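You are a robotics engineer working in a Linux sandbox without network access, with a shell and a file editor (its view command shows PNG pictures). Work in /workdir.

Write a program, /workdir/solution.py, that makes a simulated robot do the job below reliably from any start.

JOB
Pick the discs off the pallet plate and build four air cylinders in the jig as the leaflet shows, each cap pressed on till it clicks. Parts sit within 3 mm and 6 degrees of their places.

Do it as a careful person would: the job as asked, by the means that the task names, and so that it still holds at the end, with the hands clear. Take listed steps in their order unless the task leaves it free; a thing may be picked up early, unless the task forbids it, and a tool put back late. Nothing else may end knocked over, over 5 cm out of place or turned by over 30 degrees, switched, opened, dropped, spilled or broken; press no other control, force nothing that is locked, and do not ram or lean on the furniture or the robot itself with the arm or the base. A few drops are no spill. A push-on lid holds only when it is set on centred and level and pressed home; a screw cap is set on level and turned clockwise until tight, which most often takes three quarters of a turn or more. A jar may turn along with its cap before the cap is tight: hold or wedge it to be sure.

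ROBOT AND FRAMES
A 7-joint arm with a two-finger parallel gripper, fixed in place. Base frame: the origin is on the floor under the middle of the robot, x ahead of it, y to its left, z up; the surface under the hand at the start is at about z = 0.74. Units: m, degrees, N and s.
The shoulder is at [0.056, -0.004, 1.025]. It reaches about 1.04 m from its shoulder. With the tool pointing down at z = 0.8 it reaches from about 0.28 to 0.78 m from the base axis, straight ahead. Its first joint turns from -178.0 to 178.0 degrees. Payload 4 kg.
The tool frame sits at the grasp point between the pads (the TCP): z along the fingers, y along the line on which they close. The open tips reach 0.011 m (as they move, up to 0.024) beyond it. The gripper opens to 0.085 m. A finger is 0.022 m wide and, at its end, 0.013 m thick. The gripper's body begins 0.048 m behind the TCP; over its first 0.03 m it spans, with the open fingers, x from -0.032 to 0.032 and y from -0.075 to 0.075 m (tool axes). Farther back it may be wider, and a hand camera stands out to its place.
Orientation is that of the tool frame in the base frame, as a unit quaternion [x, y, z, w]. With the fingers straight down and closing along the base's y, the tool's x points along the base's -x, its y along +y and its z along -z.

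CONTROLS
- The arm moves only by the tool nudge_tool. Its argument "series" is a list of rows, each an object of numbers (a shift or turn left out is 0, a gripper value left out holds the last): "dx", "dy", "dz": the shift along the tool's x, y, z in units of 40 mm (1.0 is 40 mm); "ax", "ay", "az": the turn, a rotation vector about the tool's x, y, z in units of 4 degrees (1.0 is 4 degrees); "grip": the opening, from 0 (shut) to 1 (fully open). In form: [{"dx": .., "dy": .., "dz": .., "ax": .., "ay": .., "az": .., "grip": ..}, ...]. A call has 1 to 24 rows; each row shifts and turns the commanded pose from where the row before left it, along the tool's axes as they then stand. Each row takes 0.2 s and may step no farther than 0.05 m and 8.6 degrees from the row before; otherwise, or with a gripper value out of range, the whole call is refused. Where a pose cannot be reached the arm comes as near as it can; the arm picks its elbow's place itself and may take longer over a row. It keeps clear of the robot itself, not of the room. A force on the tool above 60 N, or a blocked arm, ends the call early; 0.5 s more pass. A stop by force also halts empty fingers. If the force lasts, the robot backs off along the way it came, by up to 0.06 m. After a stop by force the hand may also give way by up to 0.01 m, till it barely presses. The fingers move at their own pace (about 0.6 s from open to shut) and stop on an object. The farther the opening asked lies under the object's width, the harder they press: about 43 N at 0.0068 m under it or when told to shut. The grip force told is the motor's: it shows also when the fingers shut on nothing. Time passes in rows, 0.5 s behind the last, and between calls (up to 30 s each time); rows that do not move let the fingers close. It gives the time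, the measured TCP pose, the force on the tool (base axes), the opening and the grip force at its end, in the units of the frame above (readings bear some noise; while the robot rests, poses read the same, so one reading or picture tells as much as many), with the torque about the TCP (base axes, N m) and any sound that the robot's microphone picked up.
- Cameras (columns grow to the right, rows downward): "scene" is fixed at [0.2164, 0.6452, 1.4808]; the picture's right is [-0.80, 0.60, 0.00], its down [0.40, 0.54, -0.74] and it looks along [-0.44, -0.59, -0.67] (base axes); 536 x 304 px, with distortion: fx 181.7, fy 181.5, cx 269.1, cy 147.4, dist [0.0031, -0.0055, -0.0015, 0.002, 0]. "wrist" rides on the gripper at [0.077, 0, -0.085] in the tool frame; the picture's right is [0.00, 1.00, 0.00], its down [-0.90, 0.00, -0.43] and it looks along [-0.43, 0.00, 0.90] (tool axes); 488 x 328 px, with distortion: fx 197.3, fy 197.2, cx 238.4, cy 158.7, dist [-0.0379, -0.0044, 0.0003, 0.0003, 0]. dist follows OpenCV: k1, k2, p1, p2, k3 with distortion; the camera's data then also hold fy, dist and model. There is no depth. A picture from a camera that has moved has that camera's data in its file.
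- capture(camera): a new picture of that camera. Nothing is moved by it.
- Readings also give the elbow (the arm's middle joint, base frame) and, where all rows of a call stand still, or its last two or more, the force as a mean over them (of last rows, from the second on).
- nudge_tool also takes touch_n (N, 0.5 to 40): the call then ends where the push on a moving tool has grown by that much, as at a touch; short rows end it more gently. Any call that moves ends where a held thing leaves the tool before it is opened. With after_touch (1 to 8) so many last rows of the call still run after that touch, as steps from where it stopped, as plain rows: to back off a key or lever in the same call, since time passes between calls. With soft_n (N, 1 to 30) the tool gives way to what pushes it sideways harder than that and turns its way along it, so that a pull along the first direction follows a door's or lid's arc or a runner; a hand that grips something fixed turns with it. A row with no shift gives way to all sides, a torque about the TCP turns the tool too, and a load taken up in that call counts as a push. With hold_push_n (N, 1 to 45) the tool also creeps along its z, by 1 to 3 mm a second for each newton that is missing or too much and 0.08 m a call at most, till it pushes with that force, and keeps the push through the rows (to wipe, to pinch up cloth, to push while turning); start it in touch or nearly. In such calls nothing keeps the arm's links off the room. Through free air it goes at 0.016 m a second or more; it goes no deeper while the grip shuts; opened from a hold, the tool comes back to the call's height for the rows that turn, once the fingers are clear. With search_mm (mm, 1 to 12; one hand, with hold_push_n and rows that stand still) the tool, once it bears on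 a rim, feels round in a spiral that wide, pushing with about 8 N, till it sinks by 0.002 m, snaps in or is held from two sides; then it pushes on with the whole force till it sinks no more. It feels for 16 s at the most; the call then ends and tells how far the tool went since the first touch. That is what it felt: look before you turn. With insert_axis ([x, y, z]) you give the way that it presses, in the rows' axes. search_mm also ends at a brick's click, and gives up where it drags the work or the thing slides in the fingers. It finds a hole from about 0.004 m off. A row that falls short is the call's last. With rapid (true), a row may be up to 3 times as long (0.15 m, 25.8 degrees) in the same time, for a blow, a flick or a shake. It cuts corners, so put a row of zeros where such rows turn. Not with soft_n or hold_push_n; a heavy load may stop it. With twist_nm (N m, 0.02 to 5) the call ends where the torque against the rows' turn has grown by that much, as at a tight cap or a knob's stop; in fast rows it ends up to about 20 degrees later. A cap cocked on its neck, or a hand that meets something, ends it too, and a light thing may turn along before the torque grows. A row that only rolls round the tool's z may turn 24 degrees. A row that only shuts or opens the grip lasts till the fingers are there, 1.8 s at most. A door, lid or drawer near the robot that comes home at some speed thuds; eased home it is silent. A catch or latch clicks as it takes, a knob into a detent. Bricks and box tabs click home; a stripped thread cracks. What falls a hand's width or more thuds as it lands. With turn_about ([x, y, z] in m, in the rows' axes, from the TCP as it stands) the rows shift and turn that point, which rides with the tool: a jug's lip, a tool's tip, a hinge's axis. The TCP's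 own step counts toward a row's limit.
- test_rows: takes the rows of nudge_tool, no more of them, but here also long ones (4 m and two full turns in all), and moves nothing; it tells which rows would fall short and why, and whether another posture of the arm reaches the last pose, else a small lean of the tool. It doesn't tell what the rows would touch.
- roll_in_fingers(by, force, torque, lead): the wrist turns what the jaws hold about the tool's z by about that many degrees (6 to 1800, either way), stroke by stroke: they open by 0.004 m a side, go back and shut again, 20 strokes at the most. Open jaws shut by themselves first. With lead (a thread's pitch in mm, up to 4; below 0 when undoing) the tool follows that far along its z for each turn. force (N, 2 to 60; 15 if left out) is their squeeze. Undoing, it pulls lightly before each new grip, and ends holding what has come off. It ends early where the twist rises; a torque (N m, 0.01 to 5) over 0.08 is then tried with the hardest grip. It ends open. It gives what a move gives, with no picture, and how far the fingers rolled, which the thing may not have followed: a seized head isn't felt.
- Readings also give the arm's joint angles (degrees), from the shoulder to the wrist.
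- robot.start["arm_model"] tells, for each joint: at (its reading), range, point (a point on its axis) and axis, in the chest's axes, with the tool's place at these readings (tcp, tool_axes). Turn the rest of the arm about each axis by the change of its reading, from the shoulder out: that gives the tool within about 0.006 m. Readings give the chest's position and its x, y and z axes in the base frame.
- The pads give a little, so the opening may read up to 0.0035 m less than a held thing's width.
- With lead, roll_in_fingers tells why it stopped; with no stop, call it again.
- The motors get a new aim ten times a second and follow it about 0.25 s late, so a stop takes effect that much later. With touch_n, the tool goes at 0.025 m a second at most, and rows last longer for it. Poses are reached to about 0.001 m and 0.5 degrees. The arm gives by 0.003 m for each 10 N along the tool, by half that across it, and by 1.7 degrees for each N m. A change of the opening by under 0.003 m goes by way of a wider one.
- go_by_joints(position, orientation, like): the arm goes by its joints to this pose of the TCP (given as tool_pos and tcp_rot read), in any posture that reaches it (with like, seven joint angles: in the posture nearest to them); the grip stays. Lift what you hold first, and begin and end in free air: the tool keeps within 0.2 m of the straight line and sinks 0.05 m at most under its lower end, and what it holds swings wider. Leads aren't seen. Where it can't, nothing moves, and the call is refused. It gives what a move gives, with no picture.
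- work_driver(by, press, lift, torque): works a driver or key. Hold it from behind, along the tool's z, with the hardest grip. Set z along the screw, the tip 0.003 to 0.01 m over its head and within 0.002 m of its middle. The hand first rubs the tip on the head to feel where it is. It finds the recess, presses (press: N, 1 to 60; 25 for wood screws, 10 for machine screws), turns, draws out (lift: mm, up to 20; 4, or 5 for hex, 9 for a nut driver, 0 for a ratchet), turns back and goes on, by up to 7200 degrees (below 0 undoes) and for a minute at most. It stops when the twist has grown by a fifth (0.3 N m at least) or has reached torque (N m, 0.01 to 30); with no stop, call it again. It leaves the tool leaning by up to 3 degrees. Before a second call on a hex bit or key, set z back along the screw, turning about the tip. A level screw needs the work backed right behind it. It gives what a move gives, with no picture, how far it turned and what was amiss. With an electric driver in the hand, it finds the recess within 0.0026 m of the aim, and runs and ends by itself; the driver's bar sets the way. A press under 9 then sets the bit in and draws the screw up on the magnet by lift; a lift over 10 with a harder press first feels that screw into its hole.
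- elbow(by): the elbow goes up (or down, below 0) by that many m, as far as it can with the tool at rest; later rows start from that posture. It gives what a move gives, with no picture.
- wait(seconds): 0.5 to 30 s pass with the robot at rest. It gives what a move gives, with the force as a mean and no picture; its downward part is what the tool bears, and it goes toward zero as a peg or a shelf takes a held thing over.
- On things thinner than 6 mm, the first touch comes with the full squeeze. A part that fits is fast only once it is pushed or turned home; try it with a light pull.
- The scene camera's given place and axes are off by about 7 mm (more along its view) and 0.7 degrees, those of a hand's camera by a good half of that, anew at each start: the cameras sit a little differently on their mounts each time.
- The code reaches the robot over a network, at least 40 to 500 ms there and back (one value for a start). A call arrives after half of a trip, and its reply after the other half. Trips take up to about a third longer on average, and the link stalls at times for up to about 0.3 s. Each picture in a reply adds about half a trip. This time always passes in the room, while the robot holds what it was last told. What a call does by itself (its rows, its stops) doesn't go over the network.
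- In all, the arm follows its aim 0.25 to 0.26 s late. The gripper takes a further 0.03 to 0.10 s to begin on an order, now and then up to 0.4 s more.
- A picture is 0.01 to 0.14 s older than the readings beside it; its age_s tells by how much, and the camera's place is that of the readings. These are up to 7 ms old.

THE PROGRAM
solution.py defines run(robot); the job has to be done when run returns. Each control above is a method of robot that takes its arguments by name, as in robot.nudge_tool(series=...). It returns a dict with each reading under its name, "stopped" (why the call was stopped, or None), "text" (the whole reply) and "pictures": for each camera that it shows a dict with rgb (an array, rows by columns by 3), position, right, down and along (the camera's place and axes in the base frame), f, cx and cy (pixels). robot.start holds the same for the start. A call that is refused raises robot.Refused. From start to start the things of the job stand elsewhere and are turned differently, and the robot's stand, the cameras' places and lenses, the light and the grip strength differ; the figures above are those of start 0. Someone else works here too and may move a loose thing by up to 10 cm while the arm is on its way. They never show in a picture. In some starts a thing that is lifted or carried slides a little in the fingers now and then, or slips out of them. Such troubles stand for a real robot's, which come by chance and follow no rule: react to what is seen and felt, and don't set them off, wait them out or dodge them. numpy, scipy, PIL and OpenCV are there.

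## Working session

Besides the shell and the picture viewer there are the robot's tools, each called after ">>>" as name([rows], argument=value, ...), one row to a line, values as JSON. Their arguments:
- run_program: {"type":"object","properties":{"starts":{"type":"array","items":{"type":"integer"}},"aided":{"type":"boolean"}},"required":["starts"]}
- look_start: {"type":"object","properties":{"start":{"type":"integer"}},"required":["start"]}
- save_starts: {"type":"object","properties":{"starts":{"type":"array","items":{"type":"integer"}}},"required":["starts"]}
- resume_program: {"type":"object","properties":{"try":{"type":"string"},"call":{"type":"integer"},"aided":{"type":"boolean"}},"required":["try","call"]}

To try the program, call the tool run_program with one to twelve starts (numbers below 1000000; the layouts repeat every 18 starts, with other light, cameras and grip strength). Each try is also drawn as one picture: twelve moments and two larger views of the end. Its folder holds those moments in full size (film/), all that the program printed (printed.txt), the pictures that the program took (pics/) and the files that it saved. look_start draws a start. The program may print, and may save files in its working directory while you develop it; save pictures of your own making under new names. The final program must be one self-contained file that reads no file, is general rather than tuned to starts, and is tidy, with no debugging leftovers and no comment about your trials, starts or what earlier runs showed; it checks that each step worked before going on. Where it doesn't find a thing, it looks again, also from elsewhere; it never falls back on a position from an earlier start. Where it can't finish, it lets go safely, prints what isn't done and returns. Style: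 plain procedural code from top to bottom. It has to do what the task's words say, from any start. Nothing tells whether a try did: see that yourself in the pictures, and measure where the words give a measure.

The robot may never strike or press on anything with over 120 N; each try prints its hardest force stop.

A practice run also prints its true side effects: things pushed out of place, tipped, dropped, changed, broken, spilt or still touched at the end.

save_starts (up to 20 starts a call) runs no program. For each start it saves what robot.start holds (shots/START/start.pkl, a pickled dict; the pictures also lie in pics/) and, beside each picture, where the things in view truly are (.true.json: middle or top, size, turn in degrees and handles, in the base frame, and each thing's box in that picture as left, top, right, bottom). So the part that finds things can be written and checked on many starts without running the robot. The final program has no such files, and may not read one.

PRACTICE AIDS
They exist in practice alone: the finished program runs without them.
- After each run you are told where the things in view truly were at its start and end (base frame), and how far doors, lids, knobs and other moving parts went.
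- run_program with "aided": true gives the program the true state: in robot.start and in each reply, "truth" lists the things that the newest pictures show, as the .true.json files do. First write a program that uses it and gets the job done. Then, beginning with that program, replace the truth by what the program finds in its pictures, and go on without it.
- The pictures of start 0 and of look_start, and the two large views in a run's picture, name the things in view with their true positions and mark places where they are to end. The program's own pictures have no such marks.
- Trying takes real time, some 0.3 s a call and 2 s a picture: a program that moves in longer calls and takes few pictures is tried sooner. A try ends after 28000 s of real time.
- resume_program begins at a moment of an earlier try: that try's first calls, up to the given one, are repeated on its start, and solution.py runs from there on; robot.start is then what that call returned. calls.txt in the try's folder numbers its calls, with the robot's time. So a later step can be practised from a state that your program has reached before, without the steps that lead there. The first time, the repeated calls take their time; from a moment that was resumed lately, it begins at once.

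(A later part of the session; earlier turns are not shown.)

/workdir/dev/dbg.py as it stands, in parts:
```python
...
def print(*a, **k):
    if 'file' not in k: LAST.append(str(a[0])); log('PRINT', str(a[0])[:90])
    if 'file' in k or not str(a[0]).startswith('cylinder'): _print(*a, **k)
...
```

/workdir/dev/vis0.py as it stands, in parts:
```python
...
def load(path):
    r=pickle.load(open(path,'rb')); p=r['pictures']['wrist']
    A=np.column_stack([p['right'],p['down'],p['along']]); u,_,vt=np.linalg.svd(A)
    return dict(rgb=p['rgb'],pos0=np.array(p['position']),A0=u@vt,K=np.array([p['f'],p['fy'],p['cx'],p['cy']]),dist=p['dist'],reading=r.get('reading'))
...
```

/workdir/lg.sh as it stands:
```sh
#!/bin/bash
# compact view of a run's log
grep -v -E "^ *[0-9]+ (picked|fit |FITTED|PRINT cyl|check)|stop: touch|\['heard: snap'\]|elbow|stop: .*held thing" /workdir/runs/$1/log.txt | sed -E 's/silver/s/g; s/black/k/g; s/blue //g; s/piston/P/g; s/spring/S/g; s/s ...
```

```bash
cd /workdir; ./lg.sh 031_start96 210 | sed -n '/PRESSED/,$p' | head -75
```

```text
 546 PRESSED True 1 [(777,7.4),(777.1,10.9)]
 556 find 3v cap [121,-404,4] L0.42
 556 grasp cap [121,-404,4] L0.42 err[-0.1,-0.2,0] -> cost 5.9 d0 bite 5.7 yaw 105 lean -10
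 566 set down cap [-12,-440,4] L0.42
 576 find 3v cap [-14,-439,4] L0.43
 576 grasp cap [-14,-439,4] L0.43 err[-0.7,-0.4,0] -> cost 0.1 d1 bite 6.5 yaw -150
 597 PRESSED True 2 [(775.5,12.1),(776.7,13.1)]
 610 find 3v cap [96,-36,9] T22 L0.41
 610 grasp cap [96,-36,9] T22 L0.41 err[0.4,-0.4,0.1] T24 -> cost 5.2 d0 bite 7.9 yaw 0 lean -2
 624 set down cap [-88,160,4] L0.41
 635 find 3v cap [-89,160,4] L0.45
 635 grasp cap [-89,160,4] L0.45 err[-0.3,0.2,0] -> cost 0.0 d1 bite 6.5 yaw 135
 657 PRESSED True 3 [(777,7.7),(777.3,8.3)]
 670 find 3v cap [-15,97,14] T43 L0.38
 670 grasp cap [-15,97,14] T43 L0.38 err[0.2,0.3,-0.1] T46 -> cost 5.7 d0 bite 6.2 yaw -90 lean 33
 683 set down cap [-89,161,4] L0.38
 695 find 3v cap [-89,161,4] L0.45
 695 grasp cap [-89,161,4] L0.45 err[-0.1,0.2,0] -> cost 0.0 d1 bite 6.5 yaw 135
 721 PRESSED False 3 [(787.1,8.7),(787.2,10.9),(787.1,9.6)]
 735 PRESSED False 3 [(787.3,8.0),(787.2,9.9),(787.2,9.4)]
 735 grasp cap [36,-37,41] L0.45 err[73.9,1.5,0] -> cost 3.6 d1 bite 3.0 yaw 105
 747 set down cap [-90,161,4] L0.45
 758 find 3v red D [-86,144,20] T89 L0.32 MISS P [-88,152,19] T90 MISS S [-88,151,18] T90 MISS cap [-90,158,20] T90
 769 find 3v red D [-87,145,21] T86 L0.39 | red D [-56,45,42] T95 L0.34 MISS P [-88,152,19] T90 MISS S [-88,151,18] T90 MISS cap [-90,158,20] T90
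 770 SEARCH BENCH
 817 find 15v red D [-57,44,41] T91 L0.46 | red D [-86,144,20] T90 L0.45 | s S [-94,163,8] T90 L0.21 MISS P [-66,44,41] T89 MISS S [-62,44,40] T89 MISS P [-88,152,19] T90 MISS S [-88,151,18] T90 MISS cap [-90,1
 831    tests 1ca* 0.05/0.31 b 2ca* 0.35/0.66 b 3ca* 0.38/0.74 b 4ca -0.00/0.23 b 4ot 0.00/4.26 [-0.001,0,0.001]
 846 PRESSED False 3 []
 860 PRESSED False 3 []
 860 grasp cap [43,-34,41] L-0.00 err[6.2,-71.8,0] -> cost 3.6 d1 bite 3.0 yaw -105
 865 TROUBLE c4,cap: the fingers did not close on the part [593.1,-14.4,798.9] 54.2 [8,46,16,87,-15,50,-92]
 868 SEARCH BENCH
 916 find 15v cap [-69,44,42] T117 L0.29 | red D [-87,144,20] T90 L0.42 MISS P [-66,44,41] T89 MISS S [-62,44,40] T89 MISS D [-58,44,42] T90 MISS P [-88,152,19] T90 MISS S [-88,151,18] T90 MISS cap [-90,158,20]
 931    tests 1ca* 0.05/0.29 b 2ca* 0.34/0.63 b 3ca* 0.39/0.74 b 4ca -0.01/0.24 b 4ot 0.02/15.46 [-0.001,-0.011,0.004]
 945 PRESSED False 3 []
 959 PRESSED False 3 []
 959 grasp cap [41,-34,41] L-0.01 err[4.1,-71,0] -> cost 3.7 d1 bite 3.0 yaw -82
 964 TROUBLE c4,cap: the fingers did not close on the part [590,-13.6,798.5] 55.0 [11,46,21,88,-20,50,-66]
 981    tests 1ca* 0.05/0.28 b 2ca* 0.35/0.67 b 3ca* 0.37/0.73 b 4ca -0.00/0.25 b 4ot 0.02/18.39 [-0.001,-0.009,0.004]
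 981 grasp cap [-69,44,42] T117 L0.29 err[1.5,-0.7,-0.4] T90 -> cost 13.0 d0 bite 6.5 yaw -176 lean -8 roll -19
 995 set down cap [-89,240,4] L0.29
1011 PRESSED False 3 []
1025 PRESSED False 3 []
1025 grasp cap [42,-34,41] L-0.00 err[4.4,-71.5,0] -> cost 3.7 d1 bite 3.0 yaw -67
1030 TROUBLE c4,cap: the fingers did not close on the part [590.9,-15.3,798.8] 53.9 [-2,46,0,87,0,48,-66]
1045 find 3v cap [-98,252,15] T49 L0.17 MISS P [-96,246,20] MISS S [-96,247,16] MISS D [-96,246,12] MISS cap [-96,246,25] T0
1045 grasp cap [-98,252,15] T49 L0.17 err[-2.3,5.5,-9.8] -> cost 5.3 d0 bite 6.7 yaw -70 lean 10
1056 set down cap [-90,241,4] L0.17
1068 find 3v cap [-68,217,15] T50 L0.20 MISS P [-70,223,20] MISS S [-69,223,16] MISS D [-71,223,12] MISS cap [-71,223,25] T0
1068 grasp cap [-68,217,15] T50 L0.20 err[2.9,-6.8,-9.6] -> cost 5.6 d0 bite 6.5 yaw 110 lean 9 roll 5
1082 set down cap [-90,240,4] L0.20
1094 find 3v cap [-64,219,16] T50 L0.20 MISS P [-66,226,20] MISS S [-65,227,16] MISS D [-66,226,12] MISS cap [-66,226,25] T0
1094 grasp cap [-64,219,16] T50 L0.20 err[1.8,-6.9,-9.5] -> cost 6.4 d0 bite 4.9 yaw 109
1108 set down cap [-90,241,4] L0.20
1120 find 3v cap [-72,217,16] T51 L0.19 MISS P [-73,223,20] MISS S [-72,222,16] MISS D [-74,223,12] MISS cap [-74,223,25] T0
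1120 grasp cap [-72,217,16] T51 L0.19 err[1.8,-6.8,-9.3] -> cost 5.7 d0 bite 6.7 yaw 89 lean -20 roll 11
1129 set down cap [-109,281,4] L0.19
1141 find 3v cap [-128,306,15] T49 L0.18 MISS P [-123,302,20] MISS S [-124,303,16] MISS D [-123,302,12] MISS cap [-123,302,25] T0
1141 grasp cap [-128,306,15] T49 L0.18 err[-4.9,3.9,-9.8] -> cost 5.5 d0 bite 6.0 yaw -46 lean -19
1152 set down cap [-110,300,4] L0.18
1164 find 3v cap [-90,279,16] T51 L0.19 MISS P [-93,284,20] MISS S [-93,284,16] MISS D [-93,285,12] MISS cap [-93,285,25] T0
1164 grasp cap [-90,279,16] T51 L0.19 err[3.1,-6.2,-9.4] -> cost 5.0 d0 bite 8.0 yaw 121 lean -41
1173 set down cap [-90,280,4] L0.19
1183 find 3v cap [-109,305,15] T49 L0.19 MISS P [-103,302,20] MISS S [-104,302,16] MISS D [-103,302,12] MISS cap [-103,302,25] T0
1183 grasp cap [-109,305,15] T49 L0.19 err[-6.1,2.5,-9.7] -> cost 5.8 d0 bite 7.7 yaw -28 lean -19 roll 5
1192 set down cap [-110,300,4] L0.19
1204 find 3v cap [-90,279,16] T51 L0.20 MISS P [-93,284,20] MISS S [-93,283,16] MISS D [-94,284,12] MISS cap [-94,284,25] T0
1204 grasp cap [-90,279,16] T51 L0.20 err[3.4,-5.6,-9.3] -> cost 5.3 d0 bite 8.0 yaw 109 lean -41 roll 5
1214 set down cap [-89,280,4] L0.20
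1225 find 3v cap [-97,302,25] L0.37 MISS P [-98,302,20] MISS S [-99,302,16] MISS D [-97,302,12] T0
1225 grasp cap [-97,302,25] L0.37 err[-0.1,-0.8,0.5] -> cost 0.2 d1 bite 6.5 yaw 12
1235 TROUBLE c4,cap: the cap did not meet its seat [587.6,-17.4,801.6] 40.2 [-2,45,-0,88,1,48,16]
1243 set down cap [-90,240,4] L0.37
1256    tests 1ca* 0.03/0.24 b 2ca* 0.36/0.66 b 3ca* 0.37/0.73 b 4ca -0.00/0.25 b 4ot 0.00/4.08 [0,0.001,0.001]
1270 PRESSED False 3 []
```

```bash
cd /workdir && ls runs/031_start106/pics | head -20; cat runs/031_start106/log.txt; python3 - <<'EOF'
import cv2,glob,numpy as np
F=sorted(glob.glob('runs/031_start106/pics/*wrist*.png'))
I=[cv2.imread(f) for f in F][-6:]
cv2.imwrite('v/a.png',np.vstack([np.hstack(I[:3]),np.hstack(I[3:6])]))
EOF
```

```text
000_scene.json
000_scene.png
000_wrist.json
000_wrist.png
005_wrist.json
005_wrist.png
009_wrist.json
009_wrist.png
013_wrist.json
013_wrist.png
017_wrist.json
017_wrist.png
021_wrist.json
021_wrist.png
025_wrist.json
025_wrist.png
  19 PRINT Stopped: the jig was not found.
  19 PRINT Not done on cylinder 1: fit the red disc, fit the black piston, fit the silver spring, fit
  19 PRINT Not done on cylinder 2: fit the black short disc, fit the silver piston, fit the silver sp
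  19 PRINT Not done on cylinder 3: fit the silver disc, fit the silver piston, fit the silver spring,
  19 PRINT Not done on cylinder 4: fit the red disc, fit the black piston, fit the silver spring, fit
  21 END cpu 11 time 53.9 wall 60 {'go_by_joints': (7, 1), 'nudge_tool': (20, 8), 'wait': (5, 6), 'capture': (6, 6)}
```

View /workdir/v/a.png

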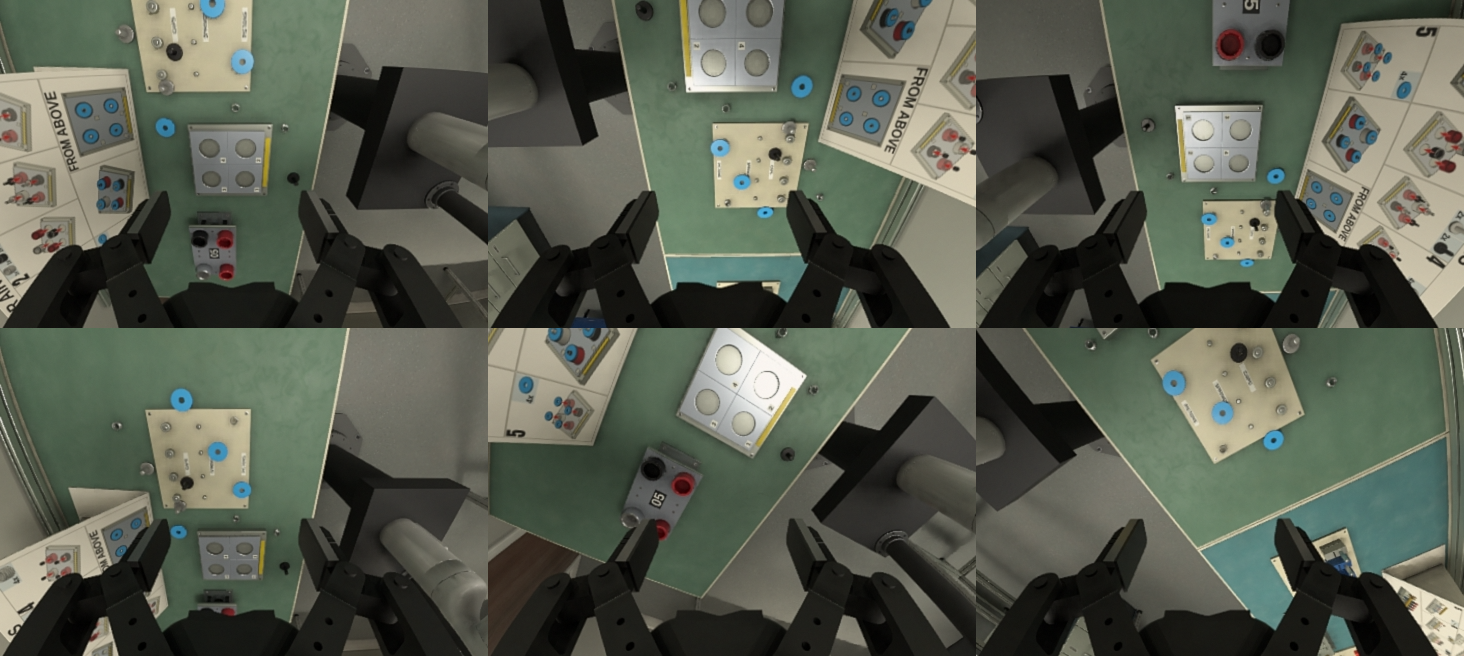

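```bash
cd /workdir && sed -n 1,40p dev/ev.py; python3 -c "
import json;print(json.load(open('runs/031_start106/pics/005_wrist.json')))"; ls runs/031_start106 shots | head -40
```

```text
# replay the finder on a run's dumps; list misses and phantoms. usage: ev.py run [a-b] [v]
import sys; sys.path.insert(0,'/workdir/dev')
from off import *
G=build('p1','p2','p3','p4','p5','p6','p7'); W=G['world']
NM={'cylinder disc':'disc','rod piston':'piston','cylinder cap':'cap','return spring':'spring'}
def replay(G,it):
    W=G['world']; G['map_fixtures'](); W['dbg']=[]; W['searches']=0
    V=load_item(G,it); J=W['jig']; W['disc_lost']=it.get('disc_lost',False); W['step']=it.get('step',0)
    W['stacks']=[sorted([p for p in W['parts'] if p.get('built')==n],key=lambda p:G['STEPS'][p['shape']]) for n in range(4)]
    for p in W['parts']: p['pose']=p['pose'].copy()
    if it['kind']=='check':
        W['before']=[G['make_view'](v['picture'],v['pos'],v['opening']) for v in it['before']]
        G['read_jig'](V); R=(J[:2]-.095,J[:2]+.095)
    else:
        if any(W['stacks']): G['map_stacks']()
        R=it['region']; G['find_parts'](V,R)
    return V,np.array(R)
if __name__=='__main__':
    run=sys.argv[1]; a,b=map(int,sys.argv[2].split('-')) if len(sys.argv)>2 else (0,9999); verbose=len(sys.argv)>3
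    D=open_dump(G,run); J=W['jig']; O=np.r_[J[:2],.74]; known={}
    for it in D['dump']:
        if it['kind'] not in('find','check') or not a<=it['call']<=b or (it['kind']=='check' and 'before' not in it): continue
        V,R=replay(G,it); o=[]
        TT=[t for t in it['truth'] if t['name'] in NM]
        ins=lambda p,m=0.015:(p[:2]>R[0]+m).all() and (p[:2]<R[1]-m).all()
        for q in W['parts']:
            if 'built' in q or not ins(q['pose'],0): continue
            C=[t for t in TT if NM[t['name']] in q['shape']]; k=[np.linalg.norm(t['centre']-q['pose'][:3]) for t in C]
            ok=k and min(k)<0.008; tilt=G['angle_between'](q['pose'][3:],G['UP'])
            d='%s%s%s T%d L%.2f/%.2f'%(q['colour'][0],q['shape'][:2].upper(),np.rint((q['pose'][:3]-O)*1e3).astype(int).tolist(),tilt,q['likeness'],q.get('share',0))
            if ok:
                T=C[np.argmin(k)]
                if verbose or min(k)>0.003 or abs(tilt-T['tilt'])>12 and q['shape']!='spring': o.append(d+' e%.1f T%d'%(min(k)*1e3,T['tilt']))
            elif len(V)<6 or verbose or q['likeness']<0.3: o.append('!'+d)
        for t in TT:
            if ins(np.array(t['centre'])) and not any(NM[t['name']] in q['shape'] and np.linalg.norm(t['centre']-q['pose'][:3])<0.008 for q in W['parts']):
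                o.append('MISS %s%s T%d'%(NM[t['name']],np.rint((t['centre']-O)*1e3).astype(int).tolist(),t['tilt']))
        if it['kind']=='check' and (verbose or os.environ.get('T')): o.append(' '.join('%d%s%s %.2f/%.2f %s' % (n + 1, s[:2], '*' * b, v, e, c[0] if isinstance(c, str) else c) for n, s, b, v, e, c in W['dbg']))
        if o: print(it['call'],it['kind'][0],len(V),' | '.join(o).replace(', ',','),flush=True)
{'position': [0.4795, -0.1262, 1.1336], 'right': [-1.0, -0.0043, -0.0028], 'down': [-0.005, 0.9005, 0.4348], 'along': [0.0008, 0.4348, -0.9005], 'f': 197.3, 'cx': 238.4, 'cy': 158.7, 'fy': 197.2, 'dist': [-0.0379, -0.0044, 0.0003, 0.0003, 0], 'model': 'radial', 'age_s': 0.027}
runs/031_start106:
calls.txt
dump.pkl
film
film.png
log.txt
pics
printed.txt
solution.py

shots:
0
1
10
11
12
13
14
15
16
17
2
3
4
5
6
7
8
9
```

```bash
cd /workdir && ./lg.sh 031_start96 250 | sed -n '1,/PRESSED/p' | grep -n -E "TROUBLE|SEARCH|MISS|SEAT|tests|grasp . [PS]" | head -40; echo; ./lg.sh 031_start101 250 | grep -E "TROUBLE|SEARCH|MISS|SEAT|tests|PRESSED|grasp . [PS]" | head -48
```

```text
11: 146    tests 1di* 0.55/0.98 r 2sh* 0.56/1.04 b 3di* 0.28/0.67 s 4di* 0.53/1.02 r
13: 156 grasp k P [81,-272,24] L0.52 err[0.3,0.3,0.5] -> cost 0.0 d1 bite 8.0 yaw 90
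15: 178 grasp s P [153,-94,16] L0.45 err[-0,0.5,0.5] -> cost 0.3 d1 bite 8.0 yaw 112
17: 200 grasp s P [-93,-436,16] L0.43 err[0,-0.3,0.5] -> cost 0.0 d1 bite 8.0 yaw -157
19: 223 grasp k P [-38,-162,24] L0.44 err[0.5,-0.8,0.5] -> cost 0.0 d1 bite 8.0 yaw 97
20: 233 TROUBLE c4,P: the held thing left th [568.6,-46.7,841.8] 1.4 [-22,43,-27,89,22,53,93]
23: 259    tests 1pi* 0.26/0.46 b 2pi* 0.32/0.64 s 3pi* 0.19/0.32 s 4pi 0.16/0.04 r
24: 269 find 3v k P [8,-92,21] T39 L0.21 MISS P [8,-111,10] T111
25: 269 grasp k P [8,-92,21] T39 L0.21 err[0.2,18.4,11.2] T111 -> cost 2.8 d1 bite 7.7 yaw -81 lean 39 roll 4
26: 278 TROUBLE c4,P: the fingers did not close on the part [559,-56.6,787] 23.9 [40,59,41,92,6,47,-100]
28: 292 grasp k P [9,-111,10] T109 L0.33 err[0.8,-0.3,0.5] T111 -> cost 11.5 d0 bite 4.9 yaw -83
31: 317 grasp k P [-96,175,16] L0.40 err[0.2,-0.4,0.5] -> cost 0.1 d1 bite 8.0 yaw 90
32: 345    tests 1pi* 0.27/0.47 b 2pi* 0.34/0.64 s 3pi* 0.20/0.32 s 4pi* 0.30/0.48 b
34: 355 grasp s S [-98,-376,6] L0.45 err[0.7,0.1,0.5] -> cost 0.0 d1 bite 7.5 yaw -14
36: 378 grasp s S [189,-228,6] L0.37 err[0.2,-0.4,0.5] -> cost 4.3 d0 bite 6.6 yaw 29 lean 20
39: 402 grasp s S [-3,-309,14] L0.48 err[0.5,-0.7,0.5] -> cost 0.0 d1 bite 7.5 yaw -75
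41: 425 grasp s S [34,-402,6] L0.43 err[0.1,0.7,0.5] -> cost 0.4 d1 bite 7.5 yaw -119
42: 433 TROUBLE c3,S: the held thing left th [586.6,-352.8,833.3] 6.3 [-39,55,-11,58,9,67,-90]
45: 459 grasp s S [-30,-460,6] L0.43 err[-0.3,-0.4,0.5] -> cost 0.2 d1 bite 7.5 yaw 37
47: 488 grasp s S [48,-378,6] L0.39 err[-0.2,-0.1,0.5] T180 -> cost 3.8 d1 bite 5.0 yaw 90
48: 514    tests 1sp* 0.46/0.56 s 2sp* 0.35/0.39 s 3sp* 0.27/0.28 s 4sp* 0.42/0.64 s

  95 SEAT DISC [512,30.8,793.4]
  98 TROUBLE c2,D: the arm fell short of its aim [508.3,32.7,813.3] 52.3 [7,36,4,104,-3,40,-27]
 114    tests 1di* 0.52/0.98 r 2sh 0.54/1.02 b 2ot 0.54/0.05 [0,0,0] 3di 0.00/0.01 s 4di 0.02/0.01 s
 173    tests 1di* 0.56/1.00 r 2sh* 0.57/1.04 b 3di* 0.31/0.68 s 4di* 0.57/1.04 r
 183 grasp k P [-143,-106,16] L0.45 err[-0.2,-0.5,0.5] -> cost 0.5 d1 bite 8.0 yaw 105
 206 grasp s P [157,-55,16] L0.44 err[0.5,0.6,0.5] -> cost 0.3 d1 bite 8.0 yaw 119
 229 grasp s P [30,-303,24] L0.35 err[0.2,-0.3,0.5] -> cost 0.1 d1 bite 8.0 yaw -135
 251 grasp k P [69,-208,24] L0.52 err[-0.5,-0,0.5] -> cost 0.0 d1 bite 8.0 yaw 97
 276    tests 1pi* 0.28/0.47 b 2pi* 0.33/0.64 s 3pi* 0.22/0.33 s 4pi* 0.30/0.47 b
 286 grasp s S [-2,-214,14] L0.45 err[0.5,0,0.5] -> cost 0.0 d1 bite 7.5 yaw 97
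 316 grasp s S [-141,-1,6] L0.47 err[-0.2,-1.1,0.5] -> cost 0.7 d1 bite 7.5 yaw -105
 340 grasp s S [158,-126,6] L0.39 err[-0.9,-0,0.5] -> cost 0.4 d1 bite 7.5 yaw -90
 362 grasp s S [-160,-201,6] L0.46 err[0,-0.1,0.5] -> cost 0.7 d1 bite 7.5 yaw 0
 387    tests 1sp* 0.48/0.57 s 2sp* 0.42/0.51 s 3sp* 0.29/0.31 s 4sp* 0.44/0.61 s
 450 PRESSED False 0 [(787.3,7.5),(787.1,10.4),(787.1,10.9)]
 464 PRESSED False 0 [(787.1,10.3),(787.1,9.0),(787.2,12.3)]
 498 TROUBLE c1,cap: the cap did not meet its seat [513.5,104,800.3] 40.2 [24,40,17,102,-17,41,-88]
 523    tests 1ca 0.02/0.31 b 1ot 0.10/154.09 [-0.007,0.01,0.008] 2ca 0.18/0.01 b 3ca 0.12/0.04 b 4ca 0.20/0.04 b
 543 TROUBLE c1,cap: the cap did not meet its seat [513.4,109,799.8] 40.0 [5,40,-13,101,12,40,5]
 566    tests 1ca 0.01/0.25 b 1ot 0.11/154.57 [-0.004,0.006,0.008] 2ca 0.19/0.04 b 3ca 0.11/0.03 b 4ca 0.20/0.03 b
 588 TROUBLE c1,cap: the cap did not meet its seat [512.9,106.4,798.3] 39.3 [-2,42,-23,101,22,42,87]
 611    tests 1ca 0.02/0.24 b 1ot 0.06/56.32 [0.008,-0.008,0.016] 2ca 0.20/0.05 b 3ca 0.13/0.04 b 4ca 0.21/0.05 b
 625 PRESSED False 0 []
 639 PRESSED False 0 []
 644 TROUBLE c1,cap: the fingers did not close on the part [511.8,110.2,799.6] 54.3 [19,39,8,102,-8,40,-22]
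 669 TROUBLE c1,cap: the cap did not meet its seat [513.8,110.9,799.8] 39.4 [29,41,24,102,-23,43,-84]
 691    tests 1ca 0.03/0.26 b 1ot 0.05/168.47 [0,-0.002,0.004] 2ca 0.18/0.01 b 3ca 0.11/0.03 b 4ca 0.19/0.01 b
 705 PRESSED False 0 []
 719 PRESSED False 0 []
 724 TROUBLE c1,cap: the fingers did not close on the part [512.3,109.7,799] 54.3 [24,40,17,102,-17,41,-74]
 748 TROUBLE c1,cap: the cap did not meet its seat [509.3,110.9,798.6] 39.5 [8,39,-8,102,8,39,99]
 772    tests 1ca 0.03/0.26 b 1ot 0.10/150.76 [0.001,0.003,0.009] 2ca 0.18/0.08 b 3ca 0.11/0.04 b 4ca 0.21/0.05 b
 787    tests 1ca 0.02/0.23 b 1ot 0.10/154.00 [-0.005,0.005,0.008] 2ca 0.18/0.03 b 3ca 0.11/0.03 b 4ca 0.19/0.01 b
 809 TROUBLE c1,cap: the cap did not meet its seat [510.3,108,797.6] 39.5 [9,39,-6,102,6,39,101]
 833    tests 1ca 0.01/0.30 b 1ot 0.08/59.24 [-0.005,-0.005,0.013] 2ca 0.19/0.07 b 3ca 0.12/0.05 b 4ca 0.22/0.06 b
 854 TROUBLE c1,cap: the cap did not meet its seat [507.7,108,797.9] 39.1 [-1,41,-22,102,22,41,87]
 877    tests 1ca 0.02/0.24 b 1ot 0.08/28.81 [-0.003,0.001,0.006] 2ca 0.17/0.00 b 3ca 0.12/0.05 b 4ca 0.20/0.04 b
 898 TROUBLE c1,cap: the cap did not meet its seat [508.7,107,798.1] 39.3 [-3,42,-24,102,23,42,85]
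 921    tests 1ca 0.03/0.25 b 1ot 0.09/150.62 [0,0.003,0.009] 2ca 0.18/0.04 b 3ca 0.12/0.04 b 4ca 0.21/0.05 b
 942 TROUBLE c1,cap: the cap did not meet its seat [509.6,108.9,799.4] 39.7 [-0,41,-21,101,20,41,74]
 965    tests 1ca 0.02/0.23 b 1ot 0.08/153.01 [0,0.002,0.009] 2ca 0.18/0.03 b 3ca 0.13/0.05 b 4ca 0.20/0.04 b
1002 PRESSED False 0 [(787.3,9.5),(787.1,12.0),(787.3,12.3)]
1016 PRESSED False 0 [(787.3,10.3),(787.1,11.0),(787.1,11.4)]
1025 TROUBLE c2,cap: the arm fell short of its aim [432.8,-336.7,778.8] 39.3 [-52,46,-16,94,19,42,100]
1062 PRESSED True 1 [(775.2,14.2),(776.8,14.0)]
1074 find 3v  MISS P [-88,170,20] MISS D [-88,170,12] MISS cap [-88,170,26] T0
1084 find 3v s S [-51,47,30] T83 L0.21 | cap [-87,271,4] L0.44 | s S [-101,173,8] T26 L0.28 | s S [-78,160,9] T37 L0.26 MISS P [-88,170,20] MISS D [-88,170,12] MISS cap [-88,170,26] T0
1116 PRESSED True 2 [(776.9,8.8),(776.8,7.8)]
```

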